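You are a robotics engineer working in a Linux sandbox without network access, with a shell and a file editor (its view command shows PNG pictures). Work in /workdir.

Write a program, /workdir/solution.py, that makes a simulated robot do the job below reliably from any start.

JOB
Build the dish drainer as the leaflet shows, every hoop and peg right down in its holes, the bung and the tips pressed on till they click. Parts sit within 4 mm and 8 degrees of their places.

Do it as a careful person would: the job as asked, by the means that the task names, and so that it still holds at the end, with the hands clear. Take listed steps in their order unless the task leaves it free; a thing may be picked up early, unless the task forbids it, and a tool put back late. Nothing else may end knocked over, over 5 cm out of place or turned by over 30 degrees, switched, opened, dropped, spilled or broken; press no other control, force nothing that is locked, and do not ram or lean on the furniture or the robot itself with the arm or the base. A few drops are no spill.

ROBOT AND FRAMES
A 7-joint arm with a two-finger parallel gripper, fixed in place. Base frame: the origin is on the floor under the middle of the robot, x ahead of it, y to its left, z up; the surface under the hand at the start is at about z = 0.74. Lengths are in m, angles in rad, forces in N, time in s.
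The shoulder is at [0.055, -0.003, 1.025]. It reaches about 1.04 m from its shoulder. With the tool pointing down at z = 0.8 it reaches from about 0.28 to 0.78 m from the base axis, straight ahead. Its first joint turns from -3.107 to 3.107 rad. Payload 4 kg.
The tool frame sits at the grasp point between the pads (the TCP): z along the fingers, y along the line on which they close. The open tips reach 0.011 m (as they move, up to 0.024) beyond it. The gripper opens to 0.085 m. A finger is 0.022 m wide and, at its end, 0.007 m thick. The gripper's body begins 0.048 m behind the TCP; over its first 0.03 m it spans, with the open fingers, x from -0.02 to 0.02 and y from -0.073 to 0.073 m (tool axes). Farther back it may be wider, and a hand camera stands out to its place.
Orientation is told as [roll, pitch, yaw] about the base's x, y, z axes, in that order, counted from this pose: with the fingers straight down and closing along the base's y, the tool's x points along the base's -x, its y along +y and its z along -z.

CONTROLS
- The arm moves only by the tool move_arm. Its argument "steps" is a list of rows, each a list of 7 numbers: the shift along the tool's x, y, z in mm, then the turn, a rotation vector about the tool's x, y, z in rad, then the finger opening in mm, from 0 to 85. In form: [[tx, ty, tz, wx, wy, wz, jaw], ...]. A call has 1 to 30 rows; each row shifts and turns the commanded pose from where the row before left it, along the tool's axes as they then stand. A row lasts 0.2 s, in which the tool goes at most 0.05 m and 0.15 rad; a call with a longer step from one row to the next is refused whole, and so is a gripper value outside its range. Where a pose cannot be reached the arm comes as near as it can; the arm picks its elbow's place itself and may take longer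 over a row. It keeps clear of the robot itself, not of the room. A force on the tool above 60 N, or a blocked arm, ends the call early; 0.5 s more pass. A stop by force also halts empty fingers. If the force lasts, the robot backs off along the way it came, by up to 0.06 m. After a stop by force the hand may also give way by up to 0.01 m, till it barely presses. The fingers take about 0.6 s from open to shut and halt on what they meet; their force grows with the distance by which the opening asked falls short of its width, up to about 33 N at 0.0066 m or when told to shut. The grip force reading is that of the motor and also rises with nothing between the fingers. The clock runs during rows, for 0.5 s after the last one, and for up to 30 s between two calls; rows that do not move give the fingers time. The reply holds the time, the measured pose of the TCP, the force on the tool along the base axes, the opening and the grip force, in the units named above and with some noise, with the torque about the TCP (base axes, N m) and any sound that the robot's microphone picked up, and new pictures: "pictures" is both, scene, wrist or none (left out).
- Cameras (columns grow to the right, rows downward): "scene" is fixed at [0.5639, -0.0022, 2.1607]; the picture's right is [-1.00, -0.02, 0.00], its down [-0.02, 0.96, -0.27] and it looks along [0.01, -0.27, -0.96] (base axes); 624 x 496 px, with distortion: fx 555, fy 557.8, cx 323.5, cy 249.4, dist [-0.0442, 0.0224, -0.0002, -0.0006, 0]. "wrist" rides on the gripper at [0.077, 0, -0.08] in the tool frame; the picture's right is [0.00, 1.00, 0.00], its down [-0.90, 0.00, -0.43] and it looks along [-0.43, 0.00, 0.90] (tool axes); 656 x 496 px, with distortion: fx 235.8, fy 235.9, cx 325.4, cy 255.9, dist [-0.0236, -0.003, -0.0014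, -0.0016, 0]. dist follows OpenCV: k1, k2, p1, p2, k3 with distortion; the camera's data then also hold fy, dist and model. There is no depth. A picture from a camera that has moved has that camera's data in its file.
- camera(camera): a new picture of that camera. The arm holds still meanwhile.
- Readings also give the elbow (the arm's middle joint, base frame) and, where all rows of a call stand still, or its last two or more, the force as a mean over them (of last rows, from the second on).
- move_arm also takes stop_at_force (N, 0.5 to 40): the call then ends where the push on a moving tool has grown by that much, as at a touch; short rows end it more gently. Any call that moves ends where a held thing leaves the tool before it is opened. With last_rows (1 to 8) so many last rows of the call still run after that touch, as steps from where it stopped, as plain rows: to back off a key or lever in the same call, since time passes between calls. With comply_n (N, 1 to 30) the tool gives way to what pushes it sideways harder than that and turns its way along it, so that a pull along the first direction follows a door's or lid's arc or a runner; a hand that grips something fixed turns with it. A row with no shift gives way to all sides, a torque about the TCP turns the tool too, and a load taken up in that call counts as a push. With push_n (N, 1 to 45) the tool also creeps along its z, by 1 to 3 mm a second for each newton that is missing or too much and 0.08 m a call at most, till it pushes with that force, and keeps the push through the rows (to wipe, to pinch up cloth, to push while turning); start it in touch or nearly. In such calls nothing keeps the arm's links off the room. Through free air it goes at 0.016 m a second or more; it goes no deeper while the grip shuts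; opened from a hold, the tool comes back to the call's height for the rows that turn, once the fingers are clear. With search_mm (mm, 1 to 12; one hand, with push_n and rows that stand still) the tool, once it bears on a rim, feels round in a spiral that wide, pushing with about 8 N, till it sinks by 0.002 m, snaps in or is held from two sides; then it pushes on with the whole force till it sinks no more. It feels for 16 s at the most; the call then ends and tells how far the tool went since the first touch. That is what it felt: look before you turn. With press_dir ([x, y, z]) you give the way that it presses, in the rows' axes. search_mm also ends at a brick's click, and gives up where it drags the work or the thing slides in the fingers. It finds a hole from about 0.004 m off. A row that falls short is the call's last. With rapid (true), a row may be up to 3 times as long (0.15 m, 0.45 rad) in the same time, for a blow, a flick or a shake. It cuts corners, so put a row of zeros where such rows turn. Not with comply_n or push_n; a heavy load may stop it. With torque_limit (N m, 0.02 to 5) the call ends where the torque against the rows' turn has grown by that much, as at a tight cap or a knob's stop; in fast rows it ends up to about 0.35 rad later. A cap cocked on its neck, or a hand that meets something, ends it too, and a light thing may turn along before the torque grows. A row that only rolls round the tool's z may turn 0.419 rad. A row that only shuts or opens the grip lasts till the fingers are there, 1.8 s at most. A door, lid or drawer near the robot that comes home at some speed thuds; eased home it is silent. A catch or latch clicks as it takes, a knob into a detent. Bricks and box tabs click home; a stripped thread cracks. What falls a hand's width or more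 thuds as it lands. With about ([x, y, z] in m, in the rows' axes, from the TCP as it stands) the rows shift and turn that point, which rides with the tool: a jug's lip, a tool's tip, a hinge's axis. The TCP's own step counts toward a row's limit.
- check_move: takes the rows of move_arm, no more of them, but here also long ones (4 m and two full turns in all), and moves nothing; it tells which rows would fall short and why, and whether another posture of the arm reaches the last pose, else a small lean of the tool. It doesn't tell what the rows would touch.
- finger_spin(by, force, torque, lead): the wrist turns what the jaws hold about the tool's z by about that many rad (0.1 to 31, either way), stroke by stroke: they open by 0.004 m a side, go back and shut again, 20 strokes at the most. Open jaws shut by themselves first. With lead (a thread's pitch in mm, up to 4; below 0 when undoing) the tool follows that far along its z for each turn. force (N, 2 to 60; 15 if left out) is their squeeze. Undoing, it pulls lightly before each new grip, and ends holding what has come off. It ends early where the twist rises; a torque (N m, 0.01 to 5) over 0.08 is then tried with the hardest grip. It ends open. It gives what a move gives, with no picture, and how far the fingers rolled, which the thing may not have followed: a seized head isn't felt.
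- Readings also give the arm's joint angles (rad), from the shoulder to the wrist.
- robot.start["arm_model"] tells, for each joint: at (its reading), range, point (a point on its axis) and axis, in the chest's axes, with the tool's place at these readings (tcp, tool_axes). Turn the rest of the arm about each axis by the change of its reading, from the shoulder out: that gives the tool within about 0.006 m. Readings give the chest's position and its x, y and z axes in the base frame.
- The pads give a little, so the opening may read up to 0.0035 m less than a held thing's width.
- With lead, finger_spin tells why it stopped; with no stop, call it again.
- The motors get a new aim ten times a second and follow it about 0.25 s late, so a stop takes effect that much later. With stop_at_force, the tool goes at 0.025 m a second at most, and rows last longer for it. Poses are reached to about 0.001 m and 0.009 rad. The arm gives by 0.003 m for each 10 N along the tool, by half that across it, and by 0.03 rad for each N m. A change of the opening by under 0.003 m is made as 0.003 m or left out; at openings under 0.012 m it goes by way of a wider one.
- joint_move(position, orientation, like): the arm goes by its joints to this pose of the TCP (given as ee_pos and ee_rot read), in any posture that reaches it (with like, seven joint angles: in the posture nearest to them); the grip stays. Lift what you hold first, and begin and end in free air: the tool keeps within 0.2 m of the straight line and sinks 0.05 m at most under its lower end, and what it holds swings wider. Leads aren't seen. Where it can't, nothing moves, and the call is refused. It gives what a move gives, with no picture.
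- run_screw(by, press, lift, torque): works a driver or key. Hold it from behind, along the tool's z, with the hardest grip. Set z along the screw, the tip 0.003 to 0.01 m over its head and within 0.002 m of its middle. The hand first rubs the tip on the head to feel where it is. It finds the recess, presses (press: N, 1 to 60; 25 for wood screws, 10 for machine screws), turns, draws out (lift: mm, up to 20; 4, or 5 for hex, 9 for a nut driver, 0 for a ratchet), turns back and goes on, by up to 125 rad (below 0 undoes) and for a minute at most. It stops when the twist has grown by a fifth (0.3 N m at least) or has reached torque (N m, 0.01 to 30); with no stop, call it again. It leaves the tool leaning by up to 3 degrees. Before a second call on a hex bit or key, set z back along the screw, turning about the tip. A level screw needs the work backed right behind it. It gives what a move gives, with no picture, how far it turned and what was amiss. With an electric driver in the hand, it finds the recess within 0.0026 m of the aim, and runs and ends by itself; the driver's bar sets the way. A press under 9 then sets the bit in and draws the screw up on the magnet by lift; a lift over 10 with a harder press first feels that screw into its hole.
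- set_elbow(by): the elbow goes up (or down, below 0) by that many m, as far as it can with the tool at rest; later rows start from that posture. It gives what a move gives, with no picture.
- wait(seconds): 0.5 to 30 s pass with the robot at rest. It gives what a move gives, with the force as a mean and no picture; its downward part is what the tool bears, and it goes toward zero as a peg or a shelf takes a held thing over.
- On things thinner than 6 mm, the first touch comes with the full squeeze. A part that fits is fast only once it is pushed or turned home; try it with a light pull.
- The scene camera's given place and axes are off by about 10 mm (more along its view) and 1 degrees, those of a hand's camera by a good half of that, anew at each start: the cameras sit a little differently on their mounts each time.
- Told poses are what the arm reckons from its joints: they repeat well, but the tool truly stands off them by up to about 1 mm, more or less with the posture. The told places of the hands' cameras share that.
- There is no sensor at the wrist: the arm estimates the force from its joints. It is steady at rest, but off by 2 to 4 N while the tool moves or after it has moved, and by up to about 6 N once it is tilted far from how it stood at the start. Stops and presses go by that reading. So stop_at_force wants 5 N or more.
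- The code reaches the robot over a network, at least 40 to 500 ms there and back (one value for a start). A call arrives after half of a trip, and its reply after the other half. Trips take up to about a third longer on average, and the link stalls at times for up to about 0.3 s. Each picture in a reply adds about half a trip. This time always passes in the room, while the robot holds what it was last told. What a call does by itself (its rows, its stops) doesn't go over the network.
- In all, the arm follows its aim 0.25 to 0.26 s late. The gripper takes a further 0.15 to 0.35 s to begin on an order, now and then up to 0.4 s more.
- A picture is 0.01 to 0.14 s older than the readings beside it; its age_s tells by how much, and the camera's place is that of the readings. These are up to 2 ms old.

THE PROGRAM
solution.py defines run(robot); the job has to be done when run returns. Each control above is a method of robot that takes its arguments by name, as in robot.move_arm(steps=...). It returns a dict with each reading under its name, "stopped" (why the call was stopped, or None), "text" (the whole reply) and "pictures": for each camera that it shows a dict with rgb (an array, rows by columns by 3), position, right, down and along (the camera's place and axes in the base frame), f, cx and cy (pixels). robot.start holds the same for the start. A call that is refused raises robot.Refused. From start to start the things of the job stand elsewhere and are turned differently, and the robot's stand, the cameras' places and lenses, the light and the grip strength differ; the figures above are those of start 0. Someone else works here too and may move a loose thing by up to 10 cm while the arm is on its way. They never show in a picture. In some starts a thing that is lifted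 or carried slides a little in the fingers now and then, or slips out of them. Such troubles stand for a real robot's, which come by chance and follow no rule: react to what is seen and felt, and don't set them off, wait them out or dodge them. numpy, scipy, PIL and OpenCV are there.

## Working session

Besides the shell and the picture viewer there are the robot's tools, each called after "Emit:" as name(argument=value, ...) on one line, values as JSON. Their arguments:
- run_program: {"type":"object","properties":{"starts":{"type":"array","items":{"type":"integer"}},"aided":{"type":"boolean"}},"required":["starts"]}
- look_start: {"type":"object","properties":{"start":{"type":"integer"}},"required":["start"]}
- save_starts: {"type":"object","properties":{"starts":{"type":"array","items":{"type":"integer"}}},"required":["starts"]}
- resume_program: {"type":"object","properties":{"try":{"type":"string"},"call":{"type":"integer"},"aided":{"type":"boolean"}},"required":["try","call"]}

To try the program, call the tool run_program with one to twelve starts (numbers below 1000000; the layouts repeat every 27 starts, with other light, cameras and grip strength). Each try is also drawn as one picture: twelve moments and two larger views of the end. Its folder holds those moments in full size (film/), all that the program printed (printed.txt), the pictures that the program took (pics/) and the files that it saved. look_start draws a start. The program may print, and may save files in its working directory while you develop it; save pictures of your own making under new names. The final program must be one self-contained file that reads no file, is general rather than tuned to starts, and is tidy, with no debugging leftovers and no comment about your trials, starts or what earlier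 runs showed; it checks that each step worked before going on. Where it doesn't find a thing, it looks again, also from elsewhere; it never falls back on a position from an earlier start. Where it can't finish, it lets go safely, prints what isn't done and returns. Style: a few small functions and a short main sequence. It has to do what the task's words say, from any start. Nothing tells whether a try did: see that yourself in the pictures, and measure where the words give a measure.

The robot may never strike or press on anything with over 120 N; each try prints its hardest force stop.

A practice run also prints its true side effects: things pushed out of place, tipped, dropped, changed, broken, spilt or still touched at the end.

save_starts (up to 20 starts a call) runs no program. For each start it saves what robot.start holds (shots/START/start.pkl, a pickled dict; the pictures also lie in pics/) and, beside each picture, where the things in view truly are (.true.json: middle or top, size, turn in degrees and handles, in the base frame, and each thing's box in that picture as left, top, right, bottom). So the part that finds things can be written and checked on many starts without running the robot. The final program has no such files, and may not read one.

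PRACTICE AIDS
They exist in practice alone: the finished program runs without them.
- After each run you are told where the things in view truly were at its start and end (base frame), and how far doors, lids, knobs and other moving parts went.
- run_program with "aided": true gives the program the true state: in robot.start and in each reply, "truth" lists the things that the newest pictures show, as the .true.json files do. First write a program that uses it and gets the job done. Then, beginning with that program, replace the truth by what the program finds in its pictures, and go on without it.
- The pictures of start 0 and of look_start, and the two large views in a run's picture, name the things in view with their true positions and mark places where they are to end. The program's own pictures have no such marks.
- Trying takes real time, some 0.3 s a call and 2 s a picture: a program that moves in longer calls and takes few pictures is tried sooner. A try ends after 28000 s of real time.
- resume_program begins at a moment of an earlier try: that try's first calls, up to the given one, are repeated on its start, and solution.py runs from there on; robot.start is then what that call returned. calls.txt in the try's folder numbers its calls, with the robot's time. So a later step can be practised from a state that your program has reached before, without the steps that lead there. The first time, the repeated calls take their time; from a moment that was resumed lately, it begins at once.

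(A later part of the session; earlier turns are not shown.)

View /workdir/tmp/end064b.png

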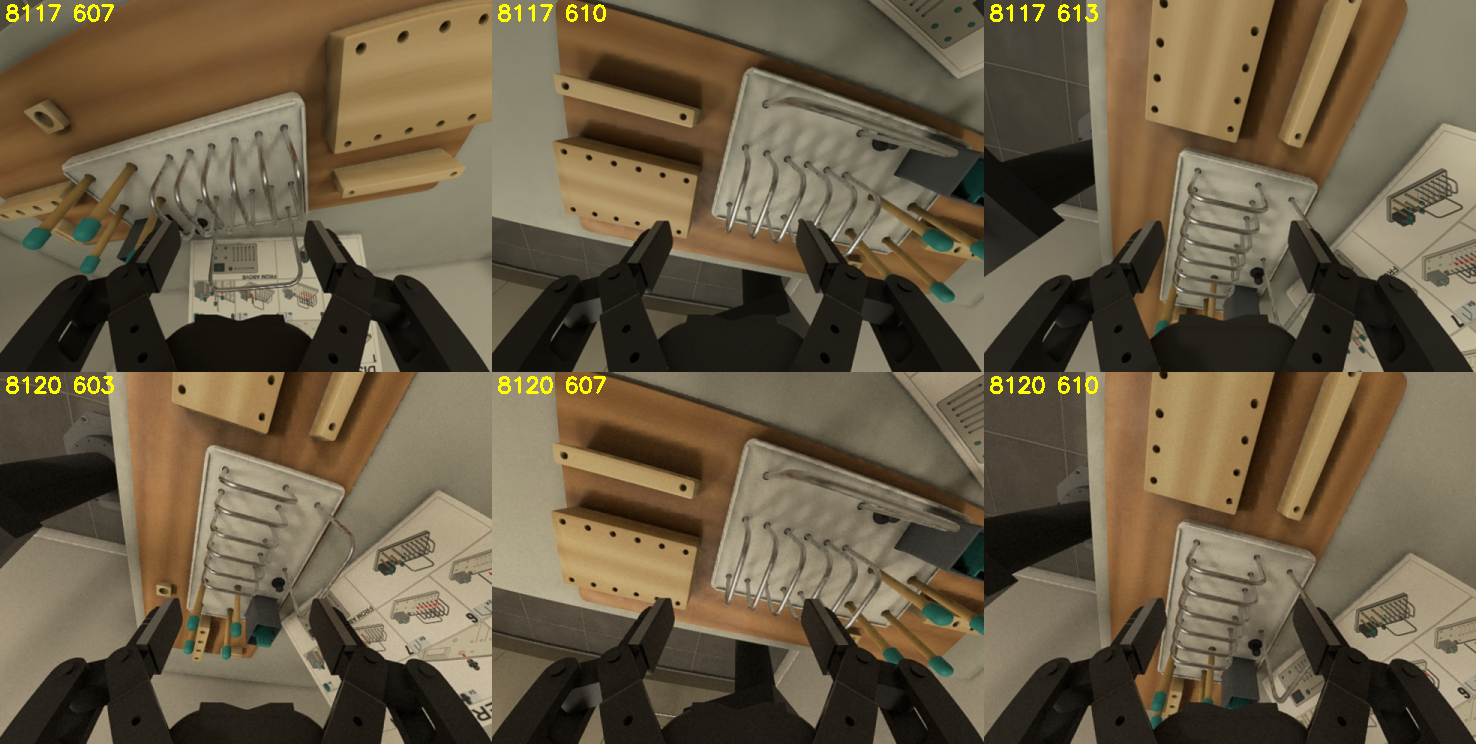

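```bash
cd /workdir; python3 - <<'EOF'
import glob, numpy as np, cv2
tiles=[]
for s,ns in ((8105,(200,213,233,240)),(8120,(251,264,268,291)),(8106,(241,256,276,285)),(8106,(303,336,352,367))):
    for n in ns:
        t=cv2.resize(cv2.imread(f'runs/064_start{s}/pics/{n:03d}_wrist.png'),(394,298),interpolation=cv2.INTER_AREA)
        cv2.putText(t,f'{s} {n}',(5,20),0,0.7,(0,255,255),2); tiles.append(t)
cv2.imwrite('tmp/sb064.png',np.vstack([np.hstack(tiles[i:i+4]) for i in (0,4,8,12)]))
EOF
cmp solution.py tmp/clean_064.py && echo clean
```

```text
clean
```

View /workdir/tmp/sb064.png

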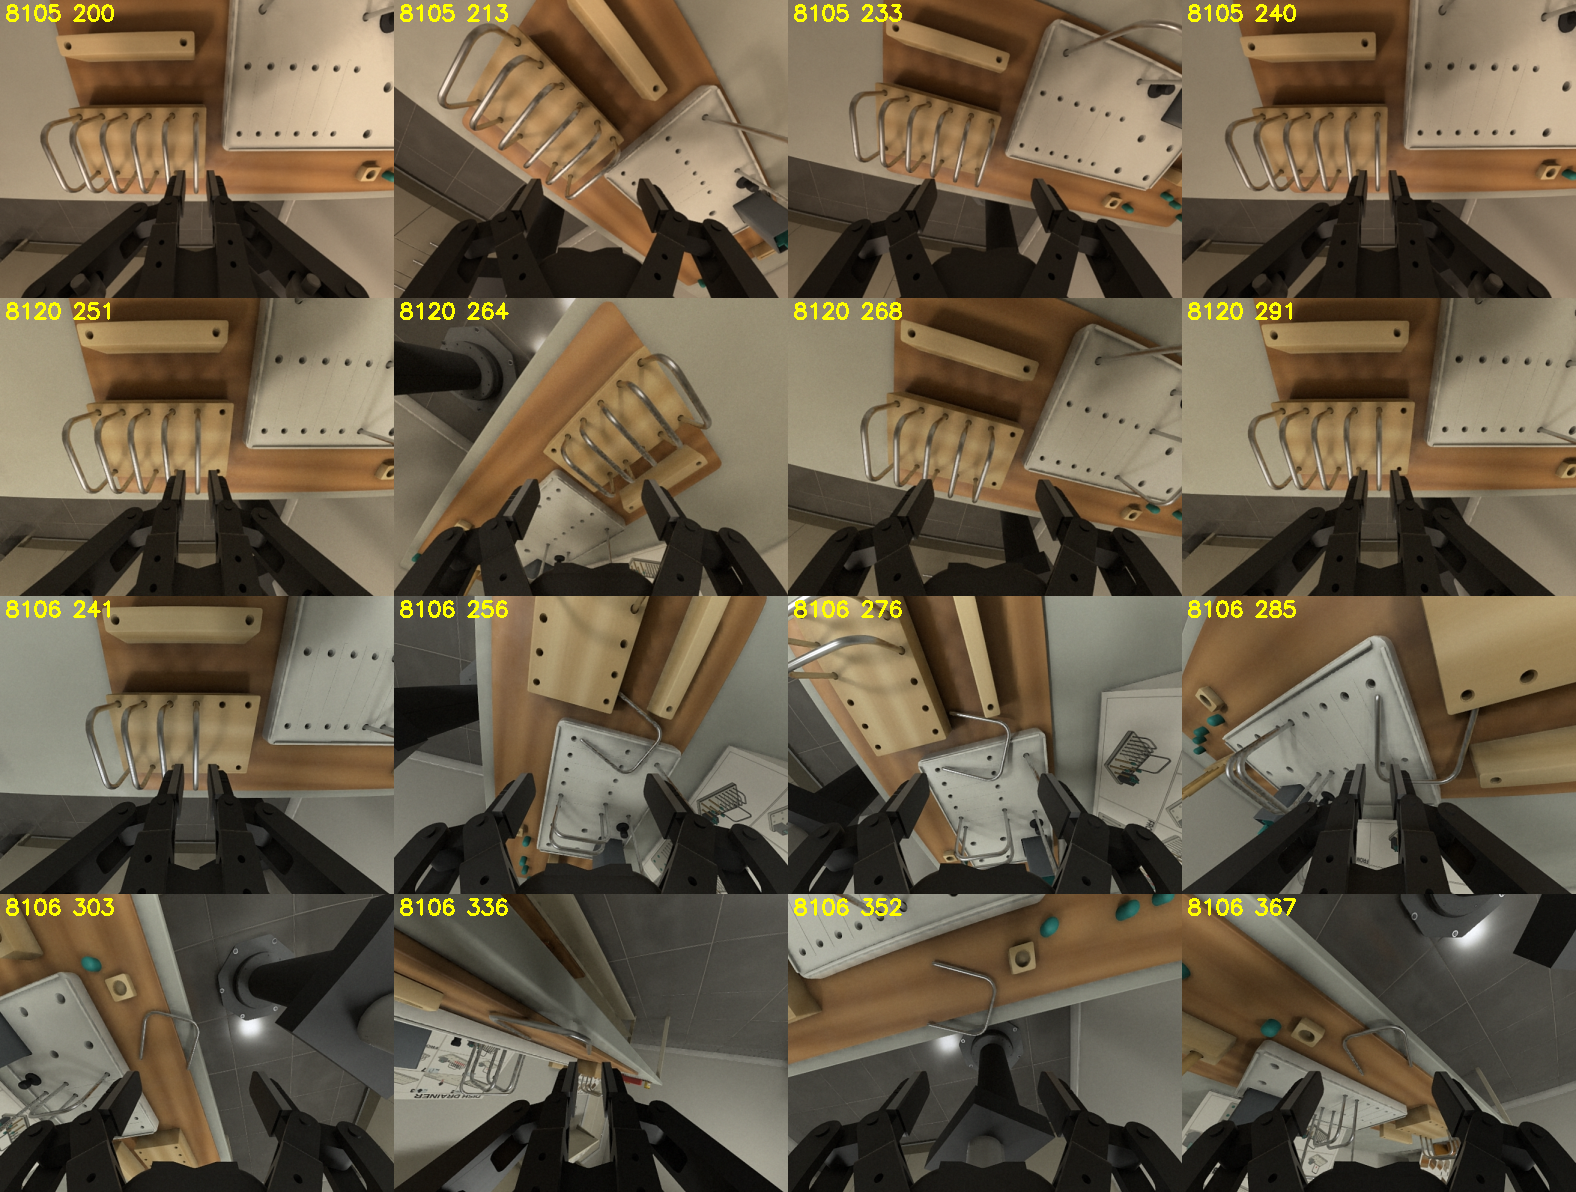

